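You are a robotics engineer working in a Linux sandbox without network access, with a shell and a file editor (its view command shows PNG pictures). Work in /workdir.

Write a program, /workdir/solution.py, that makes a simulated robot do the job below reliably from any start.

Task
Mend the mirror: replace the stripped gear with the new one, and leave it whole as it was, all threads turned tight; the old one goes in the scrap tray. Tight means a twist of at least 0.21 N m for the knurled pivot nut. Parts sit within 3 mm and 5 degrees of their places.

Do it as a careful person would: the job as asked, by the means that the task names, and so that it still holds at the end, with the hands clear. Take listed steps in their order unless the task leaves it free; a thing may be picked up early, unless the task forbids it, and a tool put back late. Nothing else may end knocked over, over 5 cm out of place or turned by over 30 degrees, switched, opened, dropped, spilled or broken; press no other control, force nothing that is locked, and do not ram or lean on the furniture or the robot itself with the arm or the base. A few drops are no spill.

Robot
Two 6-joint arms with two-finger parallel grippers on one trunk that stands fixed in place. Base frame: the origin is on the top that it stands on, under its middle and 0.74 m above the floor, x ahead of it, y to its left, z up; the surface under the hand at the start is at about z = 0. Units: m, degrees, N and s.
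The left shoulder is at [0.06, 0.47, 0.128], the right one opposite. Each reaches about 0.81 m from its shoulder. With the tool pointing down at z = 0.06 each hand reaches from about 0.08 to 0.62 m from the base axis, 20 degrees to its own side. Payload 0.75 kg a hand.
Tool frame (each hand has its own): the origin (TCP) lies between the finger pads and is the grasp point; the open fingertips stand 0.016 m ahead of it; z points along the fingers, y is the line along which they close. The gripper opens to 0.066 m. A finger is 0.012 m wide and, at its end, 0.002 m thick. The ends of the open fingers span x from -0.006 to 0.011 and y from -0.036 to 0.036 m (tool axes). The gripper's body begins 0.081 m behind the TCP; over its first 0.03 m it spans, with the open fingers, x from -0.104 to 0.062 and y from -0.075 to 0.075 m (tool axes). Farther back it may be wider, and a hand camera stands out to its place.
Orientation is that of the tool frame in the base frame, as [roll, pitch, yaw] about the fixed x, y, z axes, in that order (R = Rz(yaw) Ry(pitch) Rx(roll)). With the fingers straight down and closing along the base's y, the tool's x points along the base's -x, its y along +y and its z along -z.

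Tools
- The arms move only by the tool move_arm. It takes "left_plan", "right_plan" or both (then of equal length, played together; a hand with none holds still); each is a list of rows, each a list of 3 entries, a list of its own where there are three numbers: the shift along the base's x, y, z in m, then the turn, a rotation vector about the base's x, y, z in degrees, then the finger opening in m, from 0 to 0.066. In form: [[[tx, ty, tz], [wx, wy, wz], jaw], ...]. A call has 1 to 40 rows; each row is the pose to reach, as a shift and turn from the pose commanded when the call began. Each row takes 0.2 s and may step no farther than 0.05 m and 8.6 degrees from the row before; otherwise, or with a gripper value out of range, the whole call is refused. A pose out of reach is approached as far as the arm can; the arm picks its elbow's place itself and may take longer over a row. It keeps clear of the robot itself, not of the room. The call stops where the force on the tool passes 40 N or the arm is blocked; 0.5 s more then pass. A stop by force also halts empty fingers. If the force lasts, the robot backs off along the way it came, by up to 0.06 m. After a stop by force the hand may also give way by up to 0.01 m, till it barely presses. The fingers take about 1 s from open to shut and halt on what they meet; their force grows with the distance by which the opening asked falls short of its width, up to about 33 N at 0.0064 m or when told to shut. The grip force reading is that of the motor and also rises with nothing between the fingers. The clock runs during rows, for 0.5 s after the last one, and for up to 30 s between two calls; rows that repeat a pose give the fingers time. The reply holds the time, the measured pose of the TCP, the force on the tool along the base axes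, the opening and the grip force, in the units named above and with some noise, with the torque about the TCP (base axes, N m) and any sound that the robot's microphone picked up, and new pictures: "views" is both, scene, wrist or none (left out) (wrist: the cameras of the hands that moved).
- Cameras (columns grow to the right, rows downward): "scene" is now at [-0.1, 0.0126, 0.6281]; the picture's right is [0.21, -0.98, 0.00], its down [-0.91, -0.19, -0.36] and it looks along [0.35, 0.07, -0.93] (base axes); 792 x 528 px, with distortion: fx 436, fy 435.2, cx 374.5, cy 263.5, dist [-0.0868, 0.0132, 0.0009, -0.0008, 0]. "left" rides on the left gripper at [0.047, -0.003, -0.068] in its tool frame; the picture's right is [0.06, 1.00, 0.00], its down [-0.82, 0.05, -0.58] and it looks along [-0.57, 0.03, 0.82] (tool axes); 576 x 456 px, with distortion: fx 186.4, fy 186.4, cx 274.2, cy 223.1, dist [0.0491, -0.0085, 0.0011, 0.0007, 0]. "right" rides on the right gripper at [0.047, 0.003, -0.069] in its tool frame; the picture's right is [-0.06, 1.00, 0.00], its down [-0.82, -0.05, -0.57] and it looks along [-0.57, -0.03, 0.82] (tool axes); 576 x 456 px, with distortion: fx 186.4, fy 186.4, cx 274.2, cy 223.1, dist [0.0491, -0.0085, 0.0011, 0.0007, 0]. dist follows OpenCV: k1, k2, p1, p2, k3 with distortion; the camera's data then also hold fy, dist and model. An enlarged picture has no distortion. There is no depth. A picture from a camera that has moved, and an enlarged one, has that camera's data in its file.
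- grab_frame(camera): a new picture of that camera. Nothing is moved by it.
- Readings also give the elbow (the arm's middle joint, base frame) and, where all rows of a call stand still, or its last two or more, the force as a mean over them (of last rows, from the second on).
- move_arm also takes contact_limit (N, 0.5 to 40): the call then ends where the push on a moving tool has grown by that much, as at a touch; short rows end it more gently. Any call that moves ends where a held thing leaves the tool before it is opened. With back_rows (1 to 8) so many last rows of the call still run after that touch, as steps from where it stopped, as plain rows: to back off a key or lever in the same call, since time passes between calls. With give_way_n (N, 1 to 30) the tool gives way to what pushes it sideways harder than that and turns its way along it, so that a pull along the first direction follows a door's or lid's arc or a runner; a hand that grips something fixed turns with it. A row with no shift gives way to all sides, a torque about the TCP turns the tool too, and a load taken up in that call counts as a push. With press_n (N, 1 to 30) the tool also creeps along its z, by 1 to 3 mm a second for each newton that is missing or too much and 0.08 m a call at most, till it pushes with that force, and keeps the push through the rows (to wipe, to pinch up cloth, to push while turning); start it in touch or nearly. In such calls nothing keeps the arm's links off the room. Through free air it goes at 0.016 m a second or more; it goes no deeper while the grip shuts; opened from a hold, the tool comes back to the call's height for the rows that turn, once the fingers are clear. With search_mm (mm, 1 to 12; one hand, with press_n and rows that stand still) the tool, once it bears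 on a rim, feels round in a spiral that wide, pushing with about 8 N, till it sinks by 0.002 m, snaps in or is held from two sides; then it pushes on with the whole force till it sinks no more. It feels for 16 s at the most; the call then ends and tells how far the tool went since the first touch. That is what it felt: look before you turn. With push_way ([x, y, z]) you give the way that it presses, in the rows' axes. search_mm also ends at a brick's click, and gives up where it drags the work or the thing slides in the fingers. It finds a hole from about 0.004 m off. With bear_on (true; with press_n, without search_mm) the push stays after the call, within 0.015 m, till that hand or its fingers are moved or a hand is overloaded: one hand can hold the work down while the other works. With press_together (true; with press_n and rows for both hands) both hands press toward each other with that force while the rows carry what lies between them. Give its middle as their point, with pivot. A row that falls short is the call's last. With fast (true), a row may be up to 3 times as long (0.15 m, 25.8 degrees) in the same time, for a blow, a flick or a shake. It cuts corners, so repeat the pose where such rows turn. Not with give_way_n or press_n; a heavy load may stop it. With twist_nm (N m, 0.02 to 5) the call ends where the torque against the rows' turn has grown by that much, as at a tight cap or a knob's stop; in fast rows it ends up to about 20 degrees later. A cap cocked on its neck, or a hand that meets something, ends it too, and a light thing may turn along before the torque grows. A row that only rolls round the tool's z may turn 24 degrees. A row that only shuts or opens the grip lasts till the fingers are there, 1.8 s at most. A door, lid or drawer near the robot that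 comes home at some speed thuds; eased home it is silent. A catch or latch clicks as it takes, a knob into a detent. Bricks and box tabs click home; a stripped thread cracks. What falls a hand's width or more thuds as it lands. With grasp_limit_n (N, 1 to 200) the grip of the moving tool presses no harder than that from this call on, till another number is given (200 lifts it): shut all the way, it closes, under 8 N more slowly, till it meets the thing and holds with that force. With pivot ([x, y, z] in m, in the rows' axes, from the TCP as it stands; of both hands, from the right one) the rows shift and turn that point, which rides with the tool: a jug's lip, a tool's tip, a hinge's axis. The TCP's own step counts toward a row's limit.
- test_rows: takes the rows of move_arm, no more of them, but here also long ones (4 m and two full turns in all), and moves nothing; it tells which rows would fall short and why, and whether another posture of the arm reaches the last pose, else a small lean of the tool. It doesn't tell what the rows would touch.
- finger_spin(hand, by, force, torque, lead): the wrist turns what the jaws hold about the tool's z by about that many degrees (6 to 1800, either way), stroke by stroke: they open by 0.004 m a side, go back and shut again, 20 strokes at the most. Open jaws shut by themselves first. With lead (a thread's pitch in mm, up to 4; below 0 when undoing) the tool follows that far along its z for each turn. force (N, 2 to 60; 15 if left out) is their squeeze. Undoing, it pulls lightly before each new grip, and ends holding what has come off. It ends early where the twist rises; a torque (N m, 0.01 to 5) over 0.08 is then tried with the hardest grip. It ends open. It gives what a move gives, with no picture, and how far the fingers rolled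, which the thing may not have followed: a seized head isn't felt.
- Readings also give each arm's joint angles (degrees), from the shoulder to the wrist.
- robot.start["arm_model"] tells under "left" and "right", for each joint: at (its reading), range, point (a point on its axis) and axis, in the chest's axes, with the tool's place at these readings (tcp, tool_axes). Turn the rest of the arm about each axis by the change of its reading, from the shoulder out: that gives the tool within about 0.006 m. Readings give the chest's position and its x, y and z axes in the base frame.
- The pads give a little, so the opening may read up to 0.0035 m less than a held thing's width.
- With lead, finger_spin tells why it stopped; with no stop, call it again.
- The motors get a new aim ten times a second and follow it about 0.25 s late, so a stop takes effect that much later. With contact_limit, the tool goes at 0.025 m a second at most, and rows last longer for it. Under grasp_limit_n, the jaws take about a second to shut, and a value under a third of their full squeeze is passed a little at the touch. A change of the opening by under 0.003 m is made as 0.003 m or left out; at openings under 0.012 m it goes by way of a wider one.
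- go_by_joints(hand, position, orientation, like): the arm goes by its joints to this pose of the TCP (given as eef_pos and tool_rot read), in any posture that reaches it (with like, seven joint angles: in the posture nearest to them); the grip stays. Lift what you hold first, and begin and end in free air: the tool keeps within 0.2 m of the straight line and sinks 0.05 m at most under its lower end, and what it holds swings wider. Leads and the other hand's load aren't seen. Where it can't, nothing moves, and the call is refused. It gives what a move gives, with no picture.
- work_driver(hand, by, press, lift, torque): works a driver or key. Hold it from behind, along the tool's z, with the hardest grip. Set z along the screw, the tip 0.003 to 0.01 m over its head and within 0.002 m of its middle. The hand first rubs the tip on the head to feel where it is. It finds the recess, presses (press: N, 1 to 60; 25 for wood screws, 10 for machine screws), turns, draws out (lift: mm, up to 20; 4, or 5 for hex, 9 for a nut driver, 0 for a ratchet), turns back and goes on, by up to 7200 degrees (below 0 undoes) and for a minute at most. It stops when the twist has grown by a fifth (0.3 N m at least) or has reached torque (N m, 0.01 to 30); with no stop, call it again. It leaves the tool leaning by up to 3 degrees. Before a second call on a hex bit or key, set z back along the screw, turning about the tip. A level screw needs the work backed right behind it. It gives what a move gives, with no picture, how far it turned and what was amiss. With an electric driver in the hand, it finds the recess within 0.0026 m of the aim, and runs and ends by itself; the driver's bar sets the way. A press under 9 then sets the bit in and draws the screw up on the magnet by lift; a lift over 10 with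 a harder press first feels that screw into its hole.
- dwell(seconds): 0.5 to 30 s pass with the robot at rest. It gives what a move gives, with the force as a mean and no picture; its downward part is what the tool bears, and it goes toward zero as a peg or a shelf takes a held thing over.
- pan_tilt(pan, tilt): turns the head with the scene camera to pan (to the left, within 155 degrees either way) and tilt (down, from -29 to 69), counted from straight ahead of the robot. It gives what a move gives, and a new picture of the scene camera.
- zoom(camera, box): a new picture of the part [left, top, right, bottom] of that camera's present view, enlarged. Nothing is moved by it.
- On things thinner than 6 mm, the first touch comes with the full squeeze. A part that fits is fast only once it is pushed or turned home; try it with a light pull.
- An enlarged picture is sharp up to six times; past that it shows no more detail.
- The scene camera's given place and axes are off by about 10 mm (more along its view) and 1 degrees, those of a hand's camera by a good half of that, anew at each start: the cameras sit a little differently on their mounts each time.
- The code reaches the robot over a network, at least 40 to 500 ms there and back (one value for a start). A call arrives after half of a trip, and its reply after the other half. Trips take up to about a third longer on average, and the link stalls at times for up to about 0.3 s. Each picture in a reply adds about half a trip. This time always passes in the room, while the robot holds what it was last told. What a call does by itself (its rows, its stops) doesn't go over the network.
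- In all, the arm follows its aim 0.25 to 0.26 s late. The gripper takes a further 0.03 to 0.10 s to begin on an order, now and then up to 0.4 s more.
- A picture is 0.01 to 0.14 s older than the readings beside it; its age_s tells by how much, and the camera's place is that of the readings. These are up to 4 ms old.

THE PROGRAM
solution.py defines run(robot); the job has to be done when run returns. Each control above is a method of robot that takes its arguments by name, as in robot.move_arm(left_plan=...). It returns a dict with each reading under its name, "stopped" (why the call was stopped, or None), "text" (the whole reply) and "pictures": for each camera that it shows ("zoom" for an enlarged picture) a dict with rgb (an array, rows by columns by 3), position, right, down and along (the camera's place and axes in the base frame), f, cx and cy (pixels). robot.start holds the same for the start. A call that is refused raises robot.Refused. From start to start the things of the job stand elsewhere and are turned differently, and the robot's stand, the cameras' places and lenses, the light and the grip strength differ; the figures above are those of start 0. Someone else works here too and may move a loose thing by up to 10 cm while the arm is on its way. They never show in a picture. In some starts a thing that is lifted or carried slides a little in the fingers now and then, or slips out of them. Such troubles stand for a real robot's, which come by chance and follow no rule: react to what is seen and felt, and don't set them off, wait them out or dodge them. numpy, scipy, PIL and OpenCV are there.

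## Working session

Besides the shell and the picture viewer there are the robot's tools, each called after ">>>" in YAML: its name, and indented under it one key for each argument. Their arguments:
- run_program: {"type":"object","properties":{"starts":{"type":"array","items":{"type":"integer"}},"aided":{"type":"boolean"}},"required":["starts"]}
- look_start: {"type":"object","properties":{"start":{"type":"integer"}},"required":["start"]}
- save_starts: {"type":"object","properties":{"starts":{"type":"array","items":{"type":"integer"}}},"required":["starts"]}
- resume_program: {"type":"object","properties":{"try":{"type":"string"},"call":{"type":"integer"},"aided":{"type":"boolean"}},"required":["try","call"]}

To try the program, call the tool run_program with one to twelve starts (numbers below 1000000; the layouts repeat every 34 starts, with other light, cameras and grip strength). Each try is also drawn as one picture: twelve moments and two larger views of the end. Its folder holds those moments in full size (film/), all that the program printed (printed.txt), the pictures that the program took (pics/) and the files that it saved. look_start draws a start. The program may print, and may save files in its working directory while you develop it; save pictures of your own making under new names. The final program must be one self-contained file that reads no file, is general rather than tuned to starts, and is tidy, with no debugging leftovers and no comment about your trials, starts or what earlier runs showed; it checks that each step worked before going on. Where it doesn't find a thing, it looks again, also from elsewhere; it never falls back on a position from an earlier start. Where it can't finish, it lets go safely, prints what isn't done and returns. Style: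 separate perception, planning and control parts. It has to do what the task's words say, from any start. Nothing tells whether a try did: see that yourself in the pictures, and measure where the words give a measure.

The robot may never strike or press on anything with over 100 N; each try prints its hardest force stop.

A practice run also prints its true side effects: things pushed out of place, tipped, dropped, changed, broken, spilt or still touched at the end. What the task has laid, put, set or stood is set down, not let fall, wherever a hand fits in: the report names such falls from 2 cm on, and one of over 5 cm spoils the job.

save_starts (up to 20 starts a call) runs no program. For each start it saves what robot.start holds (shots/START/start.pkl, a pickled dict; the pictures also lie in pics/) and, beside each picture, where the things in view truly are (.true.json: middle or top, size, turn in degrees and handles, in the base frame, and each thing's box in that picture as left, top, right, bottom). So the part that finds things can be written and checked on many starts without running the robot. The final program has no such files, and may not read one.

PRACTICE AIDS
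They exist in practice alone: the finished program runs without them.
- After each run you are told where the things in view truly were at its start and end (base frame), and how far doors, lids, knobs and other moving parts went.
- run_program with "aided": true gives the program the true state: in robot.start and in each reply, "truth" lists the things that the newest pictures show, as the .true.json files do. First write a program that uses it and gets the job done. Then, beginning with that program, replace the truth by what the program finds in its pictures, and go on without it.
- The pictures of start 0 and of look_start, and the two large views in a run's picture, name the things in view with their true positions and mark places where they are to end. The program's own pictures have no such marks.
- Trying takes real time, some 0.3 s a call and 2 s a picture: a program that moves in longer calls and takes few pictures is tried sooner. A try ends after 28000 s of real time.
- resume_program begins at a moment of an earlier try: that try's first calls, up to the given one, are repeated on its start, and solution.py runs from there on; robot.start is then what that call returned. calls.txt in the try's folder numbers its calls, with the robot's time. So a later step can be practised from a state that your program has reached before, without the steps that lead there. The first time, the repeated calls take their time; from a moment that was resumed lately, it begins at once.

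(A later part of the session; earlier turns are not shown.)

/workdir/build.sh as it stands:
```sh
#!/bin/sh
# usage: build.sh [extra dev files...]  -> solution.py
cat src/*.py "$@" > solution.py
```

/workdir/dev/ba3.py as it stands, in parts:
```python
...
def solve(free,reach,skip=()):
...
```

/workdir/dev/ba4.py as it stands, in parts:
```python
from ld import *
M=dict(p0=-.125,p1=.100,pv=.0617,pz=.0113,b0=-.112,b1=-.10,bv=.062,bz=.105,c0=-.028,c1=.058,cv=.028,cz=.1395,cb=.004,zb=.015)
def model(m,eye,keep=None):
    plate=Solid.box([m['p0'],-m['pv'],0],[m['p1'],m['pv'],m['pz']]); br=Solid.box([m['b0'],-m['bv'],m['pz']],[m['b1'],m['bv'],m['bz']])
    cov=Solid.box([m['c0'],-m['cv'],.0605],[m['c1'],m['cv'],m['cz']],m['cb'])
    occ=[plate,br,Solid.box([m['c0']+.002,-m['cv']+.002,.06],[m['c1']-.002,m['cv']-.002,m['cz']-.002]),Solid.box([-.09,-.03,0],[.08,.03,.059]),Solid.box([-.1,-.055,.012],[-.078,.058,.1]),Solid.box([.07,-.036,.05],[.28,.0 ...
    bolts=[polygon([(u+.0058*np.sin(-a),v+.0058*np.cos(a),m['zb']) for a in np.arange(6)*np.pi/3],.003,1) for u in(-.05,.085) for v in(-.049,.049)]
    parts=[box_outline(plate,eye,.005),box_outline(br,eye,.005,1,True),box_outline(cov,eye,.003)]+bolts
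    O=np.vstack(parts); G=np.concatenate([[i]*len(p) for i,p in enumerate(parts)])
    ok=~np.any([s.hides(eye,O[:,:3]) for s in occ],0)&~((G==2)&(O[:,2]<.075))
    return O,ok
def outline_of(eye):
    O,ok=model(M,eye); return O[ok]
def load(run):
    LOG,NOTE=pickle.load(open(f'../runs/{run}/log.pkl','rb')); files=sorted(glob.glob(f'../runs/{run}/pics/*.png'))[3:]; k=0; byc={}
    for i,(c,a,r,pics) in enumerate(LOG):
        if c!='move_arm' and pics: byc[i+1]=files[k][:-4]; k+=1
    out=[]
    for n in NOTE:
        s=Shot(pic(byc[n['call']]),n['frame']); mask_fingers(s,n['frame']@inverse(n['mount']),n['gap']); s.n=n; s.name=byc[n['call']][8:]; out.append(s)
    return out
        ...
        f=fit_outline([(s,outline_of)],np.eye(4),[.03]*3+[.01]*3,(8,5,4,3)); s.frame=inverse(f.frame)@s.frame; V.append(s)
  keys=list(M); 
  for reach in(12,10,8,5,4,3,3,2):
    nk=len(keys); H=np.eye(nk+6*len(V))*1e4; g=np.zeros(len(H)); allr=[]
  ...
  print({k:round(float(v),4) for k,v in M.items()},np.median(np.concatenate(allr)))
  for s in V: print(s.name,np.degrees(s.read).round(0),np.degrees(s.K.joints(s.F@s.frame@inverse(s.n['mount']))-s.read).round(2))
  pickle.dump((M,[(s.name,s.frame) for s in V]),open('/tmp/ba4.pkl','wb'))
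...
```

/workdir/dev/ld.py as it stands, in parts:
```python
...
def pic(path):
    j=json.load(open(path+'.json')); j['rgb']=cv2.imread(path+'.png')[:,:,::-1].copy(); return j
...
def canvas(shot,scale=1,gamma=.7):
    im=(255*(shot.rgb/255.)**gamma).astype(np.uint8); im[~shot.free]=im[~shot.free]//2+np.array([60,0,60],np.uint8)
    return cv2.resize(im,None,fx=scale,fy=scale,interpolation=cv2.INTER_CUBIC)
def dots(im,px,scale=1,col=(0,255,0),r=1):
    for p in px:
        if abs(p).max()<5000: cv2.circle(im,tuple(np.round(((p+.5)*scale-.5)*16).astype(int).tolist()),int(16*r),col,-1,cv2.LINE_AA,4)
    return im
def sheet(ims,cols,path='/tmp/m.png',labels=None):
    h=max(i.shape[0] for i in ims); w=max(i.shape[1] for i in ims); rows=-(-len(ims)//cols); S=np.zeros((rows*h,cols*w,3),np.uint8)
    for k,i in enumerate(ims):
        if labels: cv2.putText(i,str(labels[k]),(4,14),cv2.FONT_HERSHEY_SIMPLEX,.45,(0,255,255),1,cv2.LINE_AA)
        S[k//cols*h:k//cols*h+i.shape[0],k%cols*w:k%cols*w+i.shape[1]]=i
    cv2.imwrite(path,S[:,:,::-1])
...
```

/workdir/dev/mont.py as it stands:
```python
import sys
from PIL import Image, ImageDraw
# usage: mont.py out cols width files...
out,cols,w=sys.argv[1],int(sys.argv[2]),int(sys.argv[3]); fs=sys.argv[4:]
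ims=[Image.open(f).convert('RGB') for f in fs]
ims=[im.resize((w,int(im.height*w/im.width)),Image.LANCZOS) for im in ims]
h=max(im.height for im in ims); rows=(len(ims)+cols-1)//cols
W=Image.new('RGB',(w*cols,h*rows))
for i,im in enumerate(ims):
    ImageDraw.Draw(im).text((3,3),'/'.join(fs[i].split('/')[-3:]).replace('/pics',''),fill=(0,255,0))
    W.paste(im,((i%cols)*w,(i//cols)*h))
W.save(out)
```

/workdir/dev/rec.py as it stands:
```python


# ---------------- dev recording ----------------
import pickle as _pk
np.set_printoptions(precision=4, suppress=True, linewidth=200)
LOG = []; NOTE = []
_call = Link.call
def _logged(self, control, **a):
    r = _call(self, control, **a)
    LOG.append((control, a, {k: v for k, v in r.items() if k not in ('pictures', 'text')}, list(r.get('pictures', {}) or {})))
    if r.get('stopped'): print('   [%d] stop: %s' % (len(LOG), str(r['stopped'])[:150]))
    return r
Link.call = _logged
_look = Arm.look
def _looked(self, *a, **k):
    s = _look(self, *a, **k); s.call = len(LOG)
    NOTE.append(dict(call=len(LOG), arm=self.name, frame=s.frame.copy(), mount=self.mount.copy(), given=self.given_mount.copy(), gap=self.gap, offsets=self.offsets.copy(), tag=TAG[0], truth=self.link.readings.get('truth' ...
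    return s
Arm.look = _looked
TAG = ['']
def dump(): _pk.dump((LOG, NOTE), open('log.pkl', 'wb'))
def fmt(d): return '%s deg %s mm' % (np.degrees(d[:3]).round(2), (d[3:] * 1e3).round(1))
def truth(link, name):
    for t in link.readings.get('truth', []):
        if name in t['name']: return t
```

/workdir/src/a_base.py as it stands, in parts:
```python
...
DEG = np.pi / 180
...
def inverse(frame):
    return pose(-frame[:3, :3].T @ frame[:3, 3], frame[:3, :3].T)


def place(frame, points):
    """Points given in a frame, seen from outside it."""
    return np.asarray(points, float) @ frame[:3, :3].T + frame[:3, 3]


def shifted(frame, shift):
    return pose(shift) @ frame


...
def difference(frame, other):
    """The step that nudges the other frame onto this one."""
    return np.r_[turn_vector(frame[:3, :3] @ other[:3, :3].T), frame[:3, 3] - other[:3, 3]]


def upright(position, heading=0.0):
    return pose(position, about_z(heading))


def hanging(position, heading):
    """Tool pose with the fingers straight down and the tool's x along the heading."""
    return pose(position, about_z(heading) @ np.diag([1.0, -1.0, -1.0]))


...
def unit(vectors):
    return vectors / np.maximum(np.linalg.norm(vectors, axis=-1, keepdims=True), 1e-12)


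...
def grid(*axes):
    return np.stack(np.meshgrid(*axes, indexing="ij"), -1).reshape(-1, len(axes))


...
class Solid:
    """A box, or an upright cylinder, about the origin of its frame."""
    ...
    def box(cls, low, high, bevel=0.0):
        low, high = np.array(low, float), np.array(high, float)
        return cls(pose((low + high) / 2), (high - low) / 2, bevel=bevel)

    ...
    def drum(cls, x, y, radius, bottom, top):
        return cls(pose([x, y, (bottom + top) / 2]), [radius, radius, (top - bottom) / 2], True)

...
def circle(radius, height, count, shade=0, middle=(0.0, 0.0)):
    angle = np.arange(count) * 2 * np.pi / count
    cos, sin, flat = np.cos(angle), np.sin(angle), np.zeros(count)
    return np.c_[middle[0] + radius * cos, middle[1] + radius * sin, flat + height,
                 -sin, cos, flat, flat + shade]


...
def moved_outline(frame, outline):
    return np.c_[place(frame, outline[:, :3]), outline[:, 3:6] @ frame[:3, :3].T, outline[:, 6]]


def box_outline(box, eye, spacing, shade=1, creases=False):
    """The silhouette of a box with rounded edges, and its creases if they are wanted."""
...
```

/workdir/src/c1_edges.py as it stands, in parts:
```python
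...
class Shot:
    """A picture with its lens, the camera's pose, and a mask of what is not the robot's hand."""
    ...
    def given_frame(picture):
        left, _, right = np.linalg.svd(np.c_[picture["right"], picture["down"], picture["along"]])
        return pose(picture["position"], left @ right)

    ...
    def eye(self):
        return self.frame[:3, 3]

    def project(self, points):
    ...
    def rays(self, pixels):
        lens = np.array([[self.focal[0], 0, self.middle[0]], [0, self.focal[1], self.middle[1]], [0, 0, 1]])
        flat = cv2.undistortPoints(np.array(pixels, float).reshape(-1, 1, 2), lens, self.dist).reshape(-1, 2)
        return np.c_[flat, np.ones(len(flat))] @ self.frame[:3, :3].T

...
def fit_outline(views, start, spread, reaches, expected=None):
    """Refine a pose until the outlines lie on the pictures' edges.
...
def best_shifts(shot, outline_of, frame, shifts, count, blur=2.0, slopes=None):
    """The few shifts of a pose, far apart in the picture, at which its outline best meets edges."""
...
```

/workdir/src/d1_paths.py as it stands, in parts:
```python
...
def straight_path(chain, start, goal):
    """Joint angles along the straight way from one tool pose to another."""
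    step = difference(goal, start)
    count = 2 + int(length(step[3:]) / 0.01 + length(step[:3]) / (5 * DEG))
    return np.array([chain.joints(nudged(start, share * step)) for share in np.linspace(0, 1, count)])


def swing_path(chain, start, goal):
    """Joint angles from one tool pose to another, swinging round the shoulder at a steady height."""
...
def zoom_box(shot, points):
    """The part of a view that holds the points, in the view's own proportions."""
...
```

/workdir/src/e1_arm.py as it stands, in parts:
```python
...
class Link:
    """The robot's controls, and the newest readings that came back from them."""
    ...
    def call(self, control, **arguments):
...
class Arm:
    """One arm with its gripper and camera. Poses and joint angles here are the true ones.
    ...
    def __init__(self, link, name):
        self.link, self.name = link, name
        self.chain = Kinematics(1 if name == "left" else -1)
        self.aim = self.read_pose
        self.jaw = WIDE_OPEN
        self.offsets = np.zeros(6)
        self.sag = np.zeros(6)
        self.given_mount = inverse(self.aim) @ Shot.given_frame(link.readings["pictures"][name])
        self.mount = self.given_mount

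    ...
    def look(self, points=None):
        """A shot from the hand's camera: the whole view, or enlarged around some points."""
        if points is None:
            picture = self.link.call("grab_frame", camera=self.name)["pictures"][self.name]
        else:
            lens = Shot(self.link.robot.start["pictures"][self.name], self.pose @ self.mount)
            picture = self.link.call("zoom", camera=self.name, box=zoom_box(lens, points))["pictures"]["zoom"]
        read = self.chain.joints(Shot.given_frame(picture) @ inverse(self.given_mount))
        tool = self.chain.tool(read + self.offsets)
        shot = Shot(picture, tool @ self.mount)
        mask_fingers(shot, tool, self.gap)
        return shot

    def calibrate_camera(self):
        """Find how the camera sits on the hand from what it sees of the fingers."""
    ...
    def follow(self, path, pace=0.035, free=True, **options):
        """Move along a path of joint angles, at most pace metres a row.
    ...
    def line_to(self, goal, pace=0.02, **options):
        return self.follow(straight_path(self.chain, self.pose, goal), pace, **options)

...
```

View /tmp/m.png

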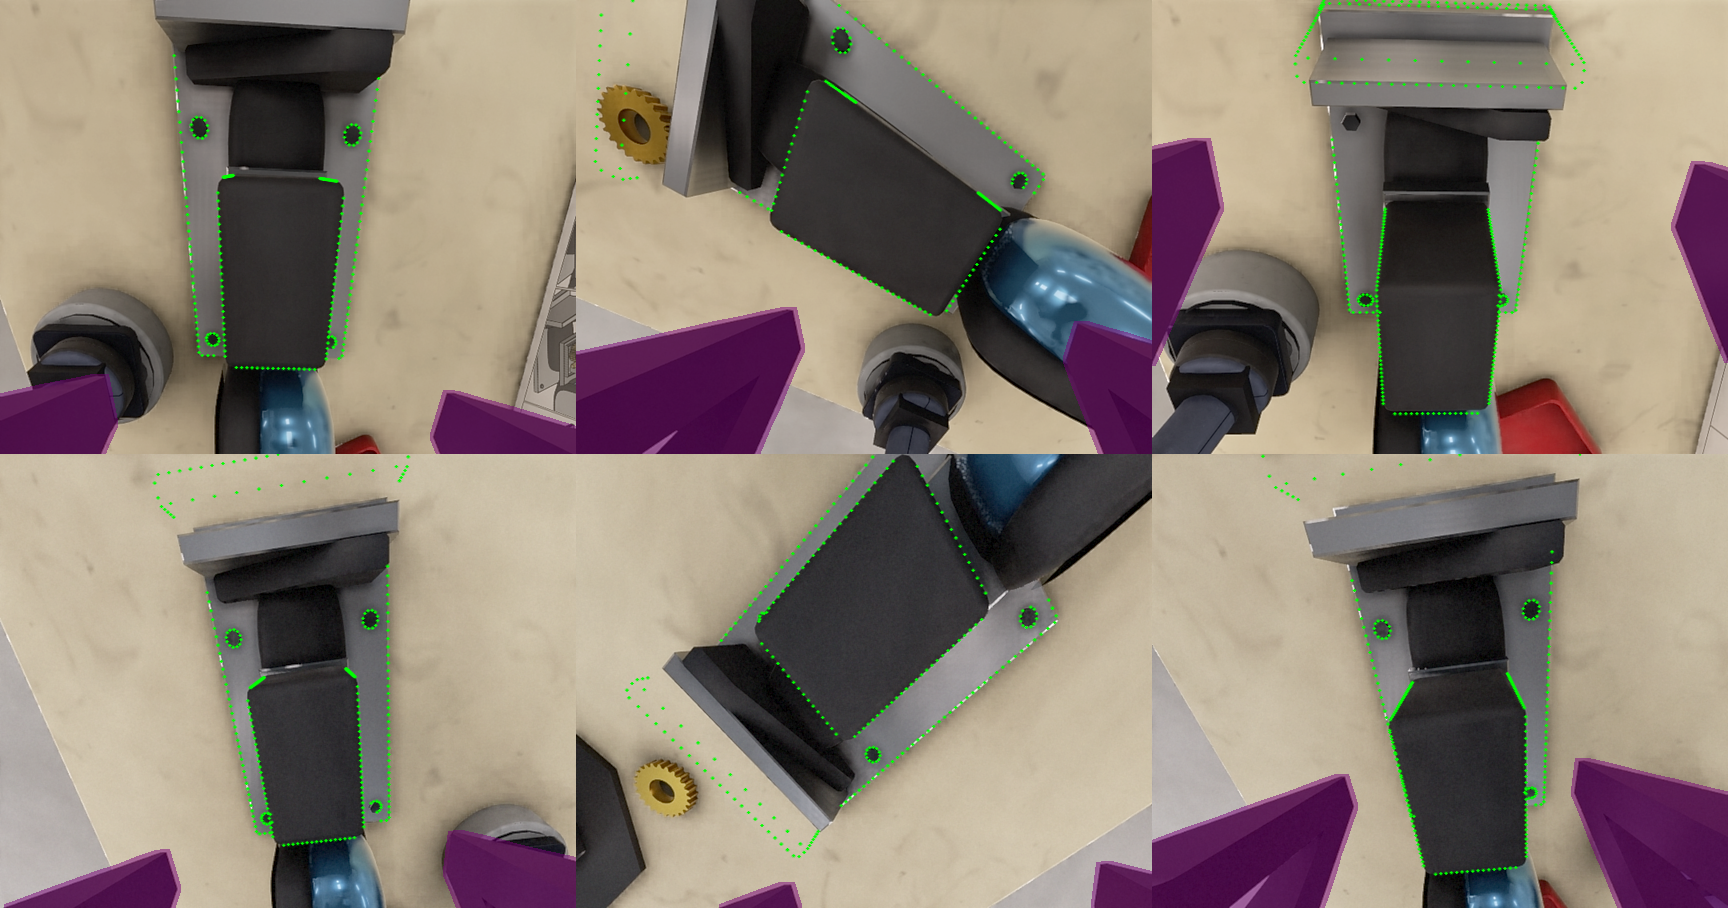

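```bash
cd /workdir/dev && sed -i "s/  keys=list(M); /  keys=[k for k in M if k!='zb']/; s/p0=-.125/p0=-.110/; s/b0=-.112,b1=-.10,bv=.062,bz=.105/b0=-.099,b1=-.086,bv=.05,bz=.1/; s/\[-.1,-.055,.012\],\[-.078,.058,.1\]/[-.086,-.04,.012],[-.066,.048,.098]/; s/^  for s in V: print(s.name/  for s in V[1::2]: print(s.name/" ba4.py && cat >> ba4.py <<'E'
  def tri(*obs):
    A=0;b=0
    for s,p in obs: d=unit(s.rays([p])[0]); P=np.eye(3)-np.outer(d,d); A=A+P; b=b+P@s.eye
    return np.linalg.solve(A,b)
  print(tri((V[5],(87,184)),(V[11],(158,81))),tri((V[5],(110,196)),(V[11],(161,106))),tri((V[15],(178,82)),(V[21],(243,375))),tri((V[15],(399,46)),(V[21],(87,213))))
E
python3 ba4.py
```

```text
[0.23, 0.21, 0.28, 0.27, 0.3, 0.28] [0.36, 0.25, 0.77, 0.77, 0.77, 0.77] 1.141937017440796
[-1.0722 -0.1787 -0.1778  0.5787 -1.8906  0.4849]
[0.26, 0.25, 0.33, 0.29, 0.35, 0.31] [0.35, 0.27, 0.7, 0.52, 0.7, 0.56] 1.100829839706421
[ 0.619  -0.2018  0.0786 -0.5759 -0.6137  2.8059]
{'p0': -0.1079, 'p1': 0.1014, 'pv': 0.0624, 'pz': 0.0075, 'b0': -0.0945, 'b1': -0.0826, 'bv': 0.0538, 'bz': 0.1024, 'c0': -0.0276, 'c1': 0.058, 'cv': 0.0274, 'cz': 0.1416, 'cb': 0.0031, 'zb': 0.015} 0.33588913828134537
013_start0/pics/016_zoom [-79.   6.  69.  -0. 105.  11.] [-1.04  0.09 -0.4   0.55 -1.78  0.52]
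013_start0/pics/020_zoom [-80.   9.  76.  -0.  95.  10.] [-0.99 -0.19  0.02  0.51 -2.08  0.62]
013_start0/pics/023_zoom [-79.  10.  75.  -0.  95.  71.] [-1.71 -0.85  1.15  1.34 -2.96 -0.25]
013_start0/pics/027_zoom [ -71.   10.   64.    2.  107. -101.] [-1.39 -0.31  0.31  0.87 -2.25  0.01]
013_start0/pics/031_zoom [-78.  -1.  96.  -0.  84.  12.] [-1.1  -0.22 -0.11  0.51 -1.82  0.82]
013_start0/pics/034_zoom [-71. -24. 103.  -0. 100.  19.] [-1.73  0.52 -0.3   0.54 -2.09 -0.36]
013_start0/pics/038_zoom [-81.  30.  36.   0. 114.   9.] [-0.88  1.39 -2.63  0.47 -0.56  0.44]
013_start5/pics/015_zoom [ 72.  -3.  80.   0. 103. -18.] [ 0.55 -0.1   0.1  -0.53 -0.65  2.86]
013_start5/pics/019_zoom [ 73.   1.  86.   0.  92. -17.] [ 0.51  0.33 -0.44 -0.5  -0.26  2.78]
013_start5/pics/023_zoom [ 73.   1.  86.   0.  93. -77.] [ 2.42 -0.41  1.54 -2.48 -2.24  4.53]
013_start5/pics/027_zoom [ 63.   2.  74.  -1. 104.  94.] [ 0.97  0.15 -0.26 -0.63 -0.69  3.26]
013_start5/pics/031_zoom [ 71.  -8. 104.   1.  83. -19.] [ 0.52  0.11 -0.24 -0.52 -0.36  2.78]
013_start5/pics/034_zoom [ 58. -29. 107.   0. 102. -32.] [ 0.75 -0.97  1.5  -0.44 -2.    2.92]
013_start5/pics/038_zoom [ 77.  18.  57.   0. 106. -14.] [ 0.43  1.55 -2.15 -0.53  0.86  2.93]
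[-0.0935 -0.057   0.0797] [-0.0823 -0.0567  0.0801] [-0.0955 -0.0566  0.0776] [-0.0968  0.059   0.0734]
```

View /tmp/m.png

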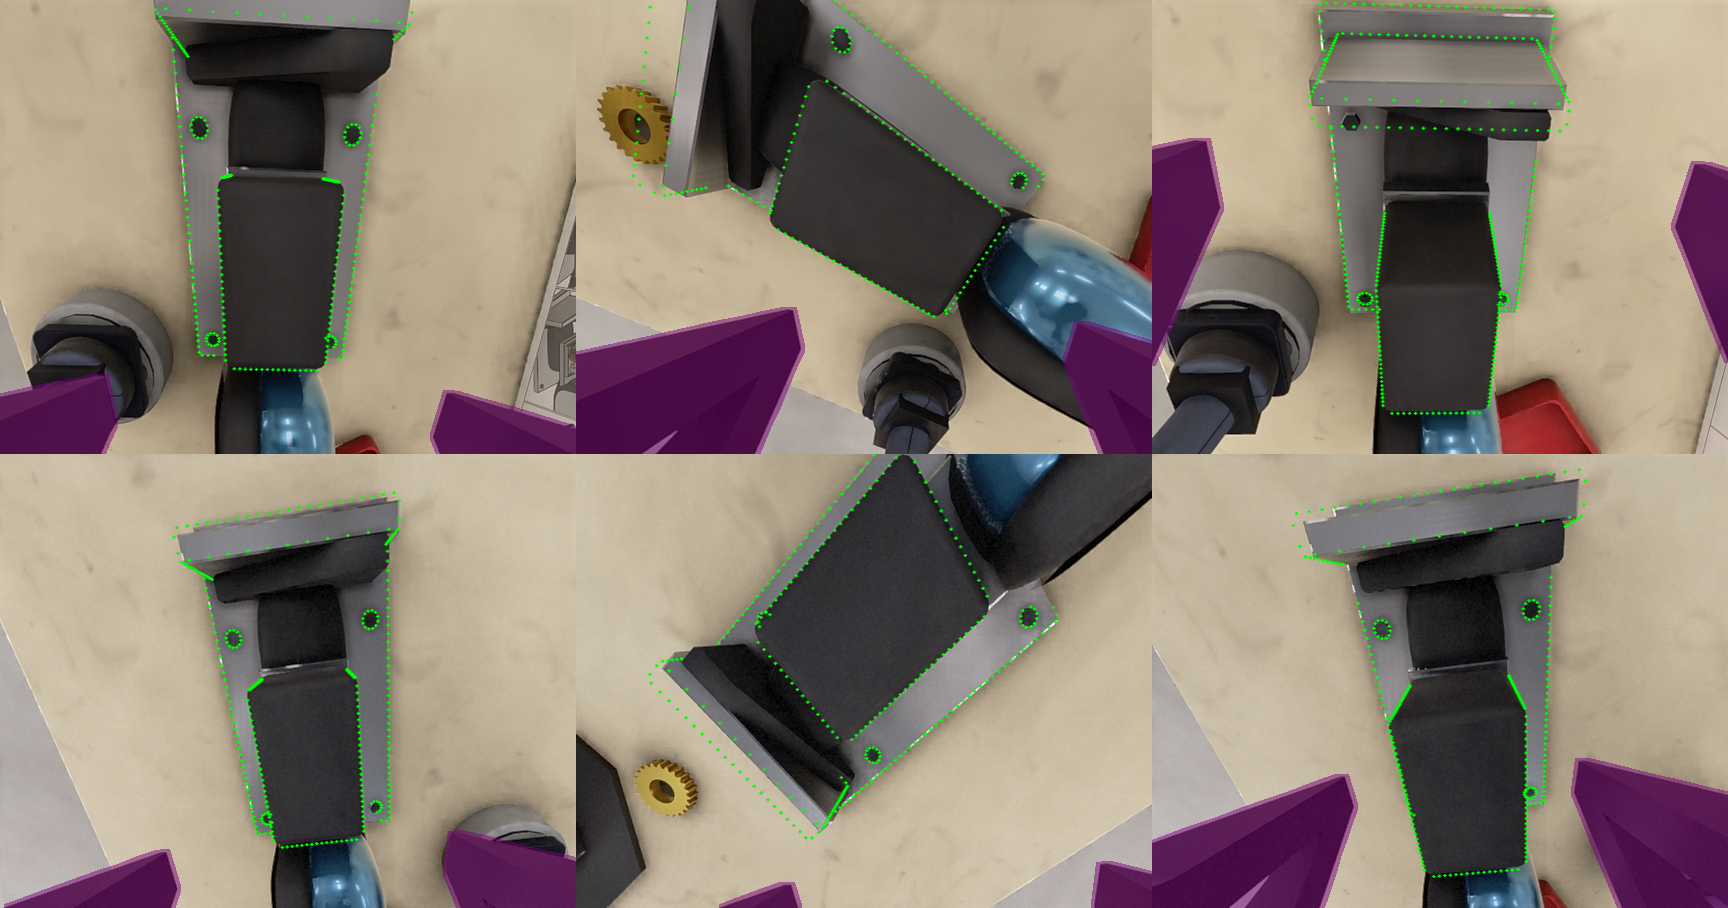

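```bash
cd /workdir/dev && sed -i "s/b0=-.099,b1=-.086,bv=.05,bz=.1/b0=-.094,b1=-.082,bv=.058,bz=.08/; s/\[-.086,-.04,.012\],\[-.066,.048,.098\]/[-.083,-.045,.012],[-.064,.05,.078]/; s/for reach in(12,10,8,5,4,3,3,2)/for reach in(8,5,4,3,3,2)/;s/^  for s in V\[1::2\]: print(s.name/  for s in V: print(s.name/" ba4.py && python3 ba4.py | cut -c1-200
```

```text
[0.21, 0.21, 0.29, 0.29, 0.28, 0.26] [0.31, 0.3, 0.76, 0.76, 0.77, 0.42] 1.2841181755065918
[-1.0715 -0.1707 -0.197   0.5765 -1.8778  0.4465]
[0.25, 0.23, 0.34, 0.33, 0.34, 0.33] [0.43, 0.23, 0.47, 0.73, 0.5, 0.73] 0.6139378547668457
[ 0.5948 -0.2129  0.0941 -0.5524 -0.6279  2.8004]
{'p0': -0.11, 'p1': 0.1008, 'pv': 0.062, 'pz': 0.0104, 'b0': -0.0961, 'b1': -0.0839, 'bv': 0.0581, 'bz': 0.0778, 'c0': -0.0272, 'c1': 0.0589, 'cv': 0.0279, 'cz': 0.1404, 'cb': 0.0045, 'zb': 0.015} 0.2
013_start0/pics/015_left [-79.   6.  69.  -0. 105.  11.] [-1.28  0.39 -0.8   0.81 -1.58  0.34]
013_start0/pics/016_zoom [-79.   6.  69.  -0. 105.  11.] [-1.19  0.68 -1.29  0.68 -1.16  0.43]
013_start0/pics/019_left [-80.   9.  76.  -0.  95.  10.] [-1.21  0.4  -0.86  0.77 -1.45  0.42]
013_start0/pics/020_zoom [-80.   9.  76.  -0.  95.  10.] [-1.15  0.34 -0.75  0.67 -1.52  0.46]
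013_start0/pics/022_left [-79.  10.  75.  -0.  95.  71.] [-1.51  0.08 -0.24  1.13 -1.93 -0.  ]
013_start0/pics/023_zoom [-79.  10.  75.  -0.  95.  71.] [-1.5   0.08 -0.22  1.12 -1.89  0.1 ]
013_start0/pics/026_left [ -71.   10.   64.    2.  107. -101.] [-1.26  0.16 -0.61  0.76 -1.61  0.4 ]
013_start0/pics/027_zoom [ -71.   10.   64.    2.  107. -101.] [-1.28  0.41 -0.9   0.78 -1.43  0.39]
013_start0/pics/030_left [-78.  -1.  96.  -0.  84.  12.] [-1.3   0.11 -0.49  0.76 -1.57  0.38]
013_start0/pics/031_zoom [-78.  -1.  96.  -0.  84.  12.] [-1.31  0.25 -0.65  0.72 -1.41  0.39]
013_start0/pics/033_left [-71. -24. 103.  -0. 100.  19.] [-1.1  -1.59  1.86  0.37 -3.34  0.26]
013_start0/pics/034_zoom [-71. -24. 103.  -0. 100.  19.] [-1.48 -0.29  0.21  0.54 -2.08  0.05]
013_start0/pics/037_left [-81.  30.  36.   0. 114.   9.] [-1.04  1.2  -2.37  0.65 -0.83  0.64]
013_start0/pics/038_zoom [-81.  30.  36.   0. 114.   9.] [-0.96  1.48 -2.93  0.5  -0.44  0.65]
013_start5/pics/014_right [ 72.  -3.  80.   0. 103. -18.] [ 0.8   0.64 -0.75 -0.65 -0.15  3.05]
013_start5/pics/015_zoom [ 72.  -3.  80.   0. 103. -18.] [ 0.77  0.54 -0.78 -0.67 -0.08  2.95]
013_start5/pics/018_right [ 73.   1.  86.   0.  92. -17.] [ 0.73  0.7  -0.91 -0.67  0.06  2.98]
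013_start5/pics/019_zoom [ 73.   1.  86.   0.  92. -17.] [ 0.67  0.68 -0.93 -0.64  0.1   2.93]
013_start5/pics/022_right [ 73.   1.  86.   0.  93. -77.] [ 1.33  0.46 -0.35 -1.42 -0.48  3.41]
013_start5/pics/023_zoom [ 73.   1.  86.   0.  93. -77.] [ 1.99  0.46  0.08 -2.1  -0.81  4.07]
013_start5/pics/026_right [ 63.   2.  74.  -1. 104.  94.] [ 0.98  0.63 -1.06 -0.67 -0.2   3.1 ]
013_start5/pics/027_zoom [ 63.   2.  74.  -1. 104.  94.] [ 0.94  0.66 -1.06 -0.6  -0.17  3.09]
013_start5/pics/030_right [ 71.  -8. 104.   1.  83. -19.] [ 0.78  0.29 -0.49 -0.73 -0.17  3.16]
013_start5/pics/031_zoom [ 71.  -8. 104.   1.  83. -19.] [ 0.77  0.47 -0.67 -0.74  0.01  3.11]
013_start5/pics/033_right [ 58. -29. 107.   0. 102. -32.] [ 0.39 -1.46  1.74 -0.27 -1.82  2.73]
013_start5/pics/034_zoom [ 58. -29. 107.   0. 102. -32.] [ 1.35 -0.13  0.05 -0.82 -0.6   3.61]
013_start5/pics/037_right [ 77.  18.  57.   0. 106. -14.] [ 0.77  1.9  -2.54 -0.78  1.07  2.59]
013_start5/pics/038_zoom [ 77.  18.  57.   0. 106. -14.] [ 0.55  1.46 -2.18 -0.57  0.82  2.73]
[-0.0953 -0.0577  0.0777] [-0.0839 -0.0575  0.0779] [-0.0947 -0.0568  0.0791] [-0.0961  0.0585  0.0757]
```

View /tmp/m.png

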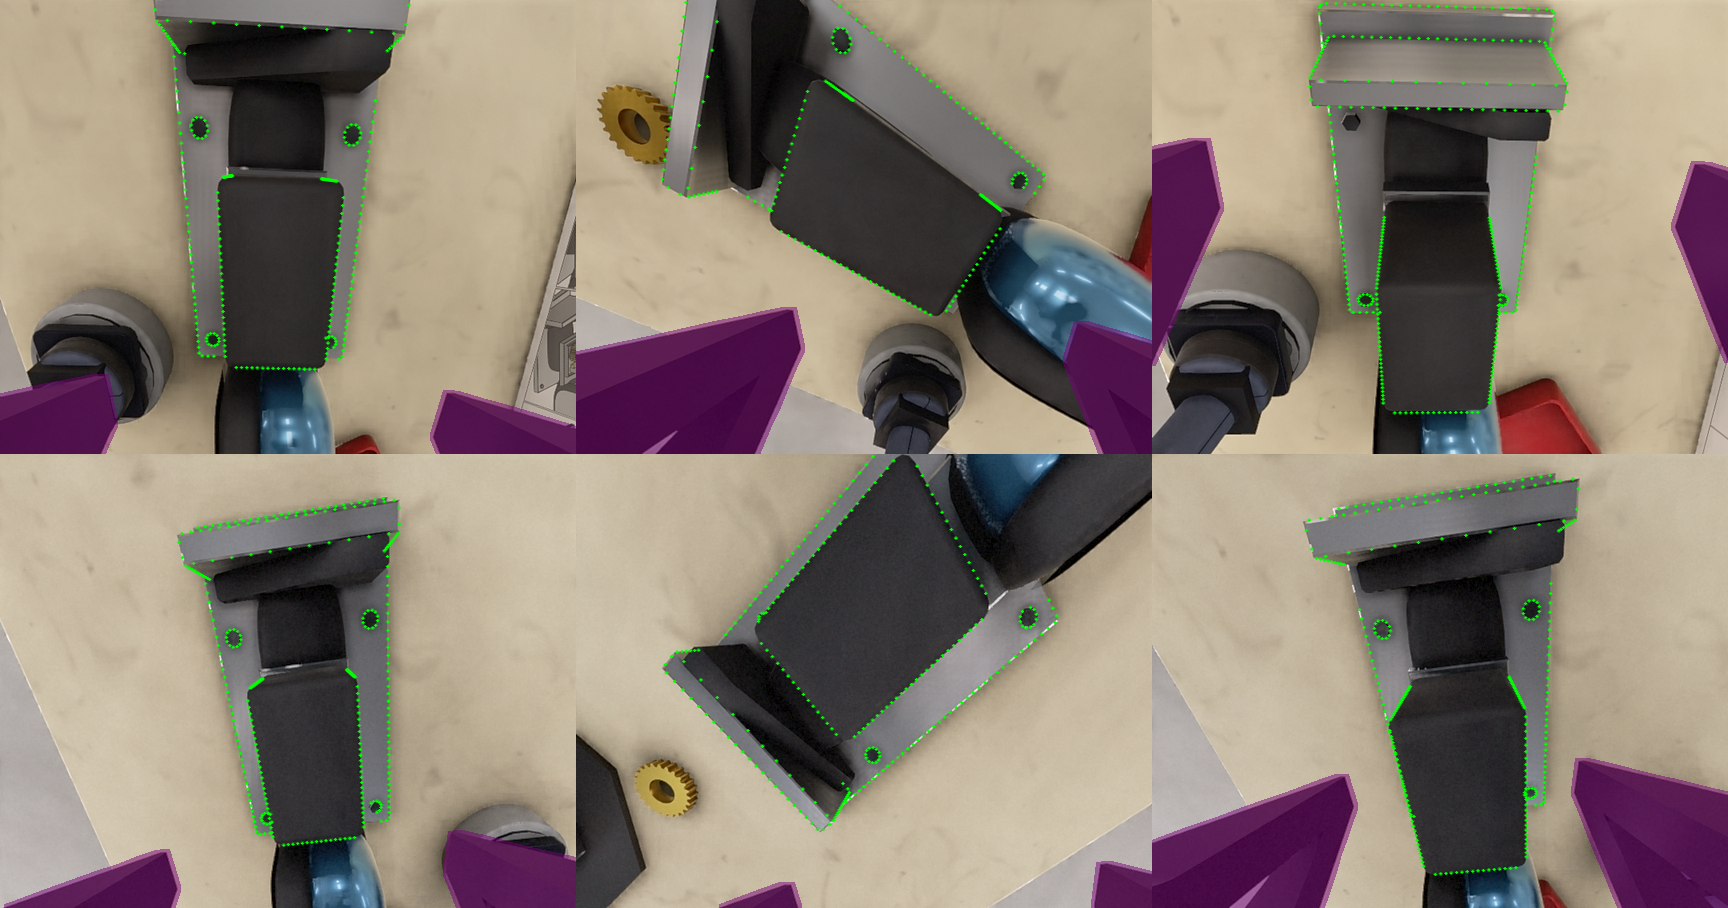

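```bash
cd /workdir
cd dev && cat > t_head.py <<'E'
from ba4 import *
M2,fr=pickle.load(open('/tmp/ba4.pkl','rb')); M.update(M2); fr=dict(fr)
S={s.name:s for r in('013_start0','013_start5') for s in load(r)}
def wire(b):
    if b.round: return np.vstack([moved_outline(b.frame,circle(b.half[0],z,60)) for z in np.linspace(-b.half[2],b.half[2],2+int(b.half[2]/.04))])
    return None
head=Solid.box([.066,-.036,.05],[.275,.040,.172],.03); sail=Solid.box([-.085,-.05,.01],[-.064,.055,.08]); ims=[]
trunk=[Solid.drum(0,0,.05,0,.03),Solid.drum(0,0,.025,.03,.5),Solid.drum(.06,.47,.105,0,.02),Solid.drum(.06,.47,.07,0,.16),Solid.drum(.06,-.47,.105,0,.02),Solid.drum(.06,-.47,.07,0,.16)]
Fs={'0':upright([.135,.101,0],-np.pi/2),'5':upright([.165,-.151,0],np.pi/2)}
def show(s,F):
    im=canvas(s); dots(im,s.project(box_outline(head,s.eye,.004)[:,:3])); dots(im,s.project(box_outline(sail,s.eye,.004,1,True)[:,:3]),col=(255,255,0))
    for t in trunk: dots(im,s.project(place(inverse(F),wire(t)[:,:3])),col=(0,255,255))
    return im[:456,:660]
for n in('013_start0/pics/022_left','013_start0/pics/038_zoom','013_start0/pics/033_left','013_start5/pics/022_right'):
    s=S[n]; s.frame=fr[n]; ims.append(show(s,Fs[n[9]]))
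for n in('013_start0/pics/011_zoom',sorted(glob.glob('../runs/013_start5/pics/*zoom.png'))[4][8:-4]):
    s=Shot(pic('../runs/'+n)); F=Fs[n[9]]; s.frame=inverse(F)@s.frame; r=np.arange(-.03,.031,.002)
    f=max([fit_outline([(s,outline_of)],f,[.02]*3+[.012]*3,(6,4,3,2),np.eye(4)) for _,f in best_shifts(s,outline_of,np.eye(4),grid(r,r,[0]),3)],key=lambda f:f.support)
    print(f.support,fmt(difference(f.frame,np.eye(4)))); s.frame=inverse(f.frame)@s.frame; ims.append(cv2.resize(dots(dots(canvas(s),s.project(box_outline(head,s.eye,.004)[:,:3])),s.project(outline_of(s.eye)[:,:3])),None,fx=.83,fy=.83))
sheet(ims,3)
E
python3 t_head.py
```

```text
0.7 [ 2.26  0.25 -0.  ] deg [-6.7  7.1  9.1] mm
0.8148148148148148 [ 0.16 -0.51  0.74] deg [ 10.8 -11.5  -0.2] mm
```

View /tmp/m.png

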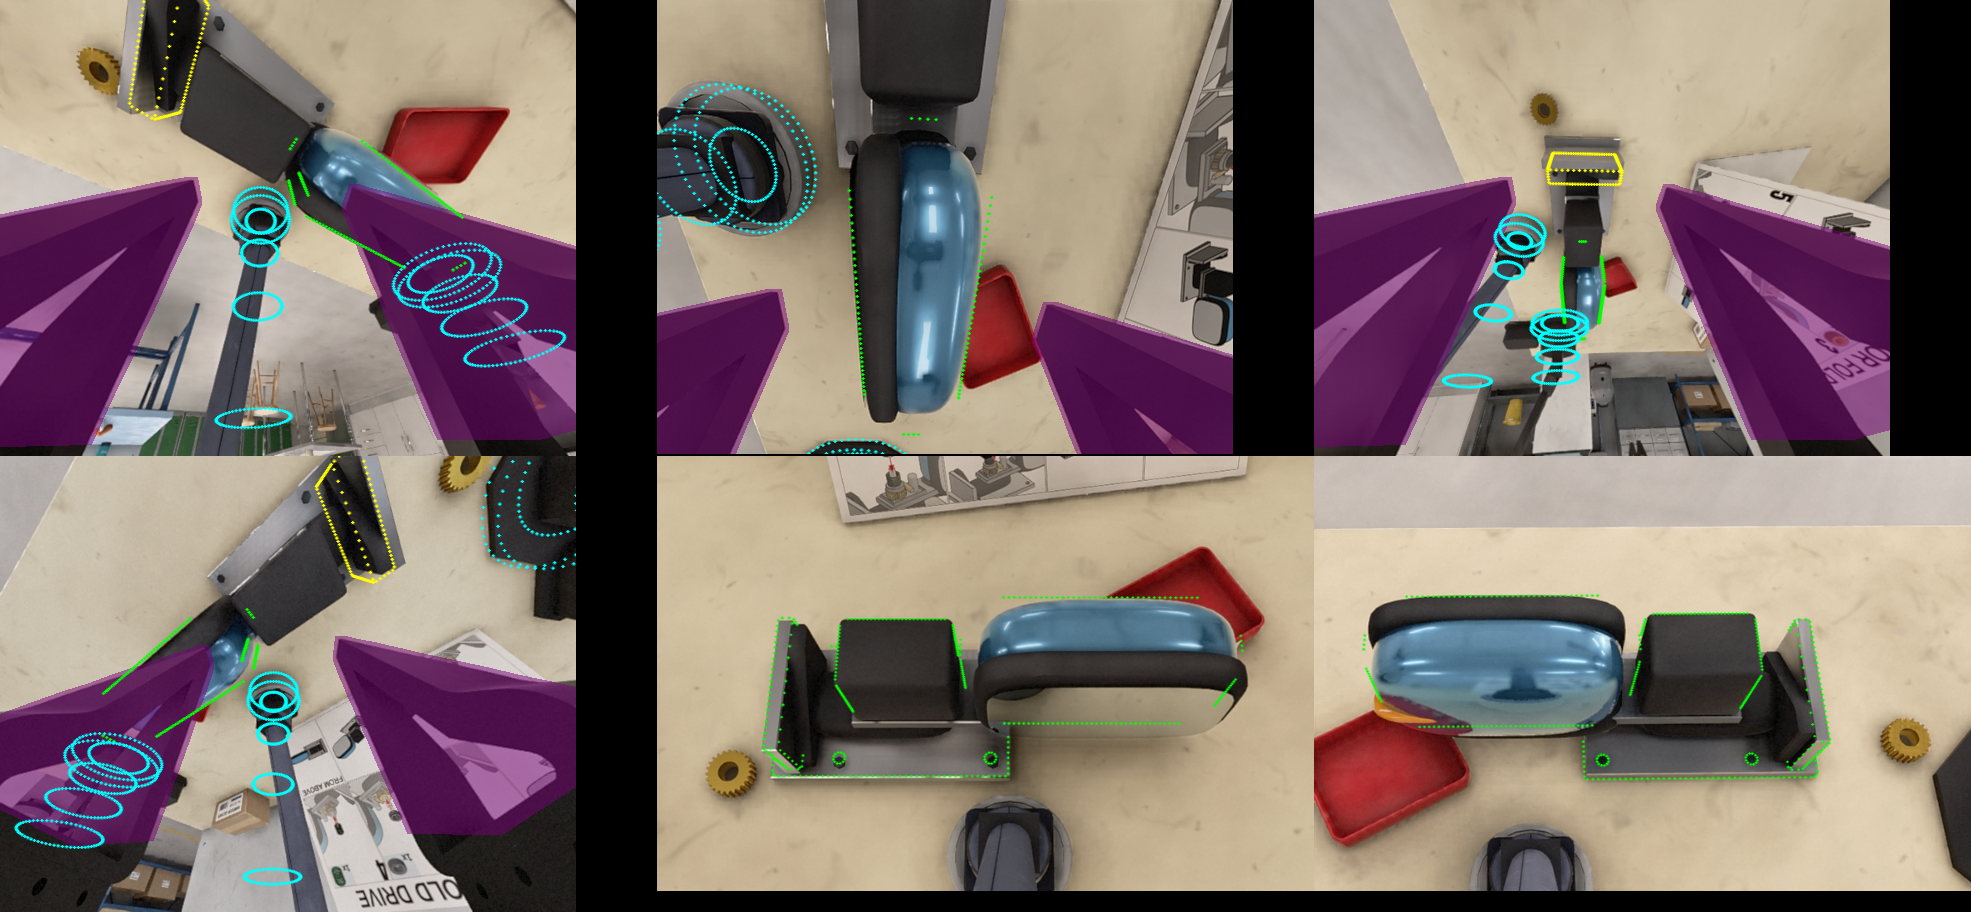

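```bash
cd /workdir && cat > dev/x2.py <<'E'
def run(robot):
    link = Link(robot); arms = {n: Arm(link, n) for n in ('left', 'right')}; a = arms['left']
    try:
        a.calibrate_camera(); a.offsets = np.array([-1.25, .2, -.6, .75, -1.55, .4]) * DEG
        def go(goal, z=.2):
            here = a.pose; up = lambda T: shifted(T, [0, 0, max(0, z - T[2, 3])])
            a.follow(np.vstack([straight_path(a.chain, here, up(here)), swing_path(a.chain, up(here), up(goal)), straight_path(a.chain, up(goal), goal)]))
        def see(p, r=.026):
            a.look(np.array(p) + grid([-r, r], [-r, r], [0, .015]))
        go(hanging([.25, .36, .3], 150 * DEG)); go(hanging([.2, .33, .2], 90 * DEG)); a.look()
        for t in link.readings['truth']: print(t['name'], t.get('centre'), t.get('tilt'))
        go(hanging([.135, .101, .165], 90 * DEG)); TAG[0] = 'bare'; a.look(); see([.135, .101, .115], .015)
        for name in ('new gear', 'ring', 'nut', 'spring', 'stripped'):
            t = None
            for c, k, r, p in LOG:
                for u in r.get('truth', []):
                    if name in u['name'] and 'centre' in u: t = u
            if t is None: print('no', name); continue
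            TAG[0] = name; c = np.array(t['centre']); print(name, t)
            go(hanging(c + [0, 0, .09], 120 * DEG)); a.look(); see(c)
            a.line_to(hanging(c + [0, 0, .045], 120 * DEG)); see(c)
    finally:
        dump()
E
./build.sh dev/rec.py dev/x2.py; tail -12 runs/010_start0/calls.txt | cut -c1-150; head -3 runs/011_start0/calls.txt | cut -c1-200; cat dev/e5.py
```

```text
72 512.7 s zoom
73 515.6 s move_arm
74 518.0 s move_arm
75 519.4 s move_arm
76 520.6 s move_arm
77 522.6 s move_arm
78 525.4 s move_arm
79 526.6 s move_arm
80 526.7 s zoom
81 530.7 s move_arm
82 532.7 s move_arm
83 534.0 s move_arm
1 1.2 s pan_tilt
2 3.4 s move_arm
3 5.6 s move_arm
def put(b,h,xy,z,name):
    r=b.go(h,[*b.cmd[h][0][:2],.19],step=.005,views='wrist',contact_limit=12); T(b,name)
    if r['stopped']: raise SystemExit
    b.call('zoom',camera='left',box=[170,110,400,290])
    b.go(h,[*xy,.19],down(90))
    b.go(h,[*xy,z+.015],step=.02,views='wrist'); T(b,name)
    b.go(h,[*xy,z-.012],step=.004,contact_limit=4)
    sync(b,h)
    b.go(h,jaw=.05,views='wrist'); T(b,name)
    b.go(h,[*xy,.2],down(90))
def run(robot):
  try:
    b=Bot(robot); h='left'; b.jaw[h]=0
    put(b,h,(.17,.32),.018,'nut')
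    X=np.array([.139,.101,0])
    for name,z,zt,xy in(('spring',.112,.02,(.22,.36)),('ring',.096,.017,(.29,.36)),('stripped',.082,.017,(.35,.33))):
        b.go(h,X+[0,0,.2],down(90),jaw=.052)
        b.go(h,X+[0,0,.16],down(90),views='wrist')
        b.call('zoom',camera='left',box=[170,80,400,260])
        b.go(h,X+[0,0,z],down(90),step=.005,views='both',contact_limit=10)
        b.go(h,jaw=0,grasp_limit_n=15,views='wrist')
        T(b,name)
        put(b,h,xy,zt,name)
    b.call('grab_frame',camera='scene')
    b.call('zoom',camera='scene',box=[340,220,472,308])
    b.go(h,X+[0,0,.2],down(90),jaw=.066)
    b.go(h,X+[0,0,.16],down(90),views='wrist')
    b.call('zoom',camera='left',box=[170,80,400,260])
  except SystemExit: pass
  save()
```

```bash
cd /workdir && python3 - <<'E'
s=open('src/e1_arm.py').read()
s=s.replace("""        self.given_mount = inverse(self.aim) @ Shot.given_frame(link.readings["pictures"][name])
""","""        self.lens = Shot(link.call("grab_frame", camera=name)["pictures"][name])
        self.given_mount = inverse(self.read_pose) @ self.lens.frame
""").replace("""            lens = Shot(self.link.robot.start["pictures"][self.name], self.pose @ self.mount)
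            picture = self.link.call("zoom", camera=self.name, box=zoom_box(lens, points))["pictures"]["zoom"]
""","""            self.lens.frame = self.pose @ self.mount
            picture = self.link.call("zoom", camera=self.name, box=zoom_box(self.lens, points))["pictures"]["zoom"]
""")
open('src/e1_arm.py','w').write(s)
E
./build.sh dev/rec.py dev/x2.py
```

```text
(no output)
```

>>> resume_program:
  try: "010_start0"
  call: 79
  aided: true

```text
start 0: the program ran to its end; ended at 569 s after 36 calls; force stops 0; side effects: none; picture: runs/014_start0/film.png
truly, at the start (base frame, m): new gear middle [0.078, 0.246, 0.008], turned -74.0 degrees; drive cover middle [0.135, 0.085, 0.101], turned -90.0 degrees; scrap top [0.227, -0.158, 0.004], turned -59.0 degrees; paint tin middle [0.645, 0.62, 0.03], turned -84.0 degrees; parts box middle [0.635, -0.43, 0.035], turned -85.0 degrees
truly, at the end (base frame, m): new gear middle [0.078, 0.246, 0.008], turned -74.0 degrees; thrust ring middle [0.292, 0.364, 0.02], turned -90.0 degrees; pivot spring middle [0.22, 0.364, 0.012], turned -49.0 degrees; knurled pivot nut middle [0.169, 0.307, 0.007], turned -54.0 degrees; drive cover middle [0.267, 0.251, 0.039], turned -91.0 degrees; stripped gear middle [0.292, 0.365, 0.008], turned -90.0 degrees; scrap top [0.227, -0.158, 0.004], turned -59.0 degrees; leaflet middle [0.467, -0.024, 0.133], turned -82.0 degrees; paint tin middle [0.645, 0.62, 0.03], turned -84.0 degrees; parts box middle [0.635, -0.43, 0.035], turned -85.0 degrees
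new gear [0.078, 0.246, 0.008] 0
thrust ring [0.292, 0.364, 0.02] 0
pivot spring [0.22, 0.364, 0.012] 0
knurled pivot nut [0.169, 0.307, 0.007] 0
drive cover [0.267, 0.251, 0.039] 0
stripped gear [0.292, 0.365, 0.008] 0
scrap None None
parts box [0.635, -0.43, 0.035] 0
new gear {'name': 'new gear', 'centre': [0.078, 0.246, 0.008], 'size': [0.04, 0.04, 0.015], 'yaw': -74.0, 'tilt': 0, 'foot_top_z': [0.0, 0.015]}
ring {'name': 'pivot spring', 'centre': [0.22, 0.364, 0.012], 'size': [0.028, 0.028, 0.024], 'yaw': -49.0, 'tilt': 0, 'foot_top_z': [0.0, 0.024]}
nut {'name': 'knurled pivot nut', 'centre': [0.169, 0.307, 0.007], 'size': [0.032, 0.032, 0.014], 'yaw': -54.0, 'tilt': 0, 'foot_top_z': [0.0, 0.014]}
spring {'name': 'pivot spring', 'centre': [0.22, 0.364, 0.012], 'size': [0.028, 0.028, 0.024], 'yaw': -49.0, 'tilt': 0, 'foot_top_z': [0.0, 0.024]}
stripped {'name': 'stripped gear', 'centre': [0.292, 0.365, 0.008], 'size': [0.04, 0.04, 0.015], 'yaw': -90.0, 'tilt': 0, 'foot_top_z': [0.0, 0.015]}
```

```bash
cd /workdir && ls runs/014_start0/pics/*.png | sed 's/.*pics.//' | tr '\n' ' '; P=runs/014_start0/pics; python3 dev/mont.py /tmp/m.png 3 640 $(ls $P/*zoom.png | tail -11 | sed -n '1p;3p;7p;9p;11p') $(ls $P/*left.png | tail -7 | head -1)
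```

```text
101_left.png 102_left.png 103_right.png 104_zoom.png 106_zoom.png 109_left.png 111_left.png 112_zoom.png 114_left.png 115_zoom.png 117_zoom.png 119_left.png 120_zoom.png 122_zoom.png 125_left.png 126_zoom.png 128_zoom.png 130_left.png 131_zoom.png 133_zoom.png 135_left.png 136_zoom.png 138_zoom.png 
```

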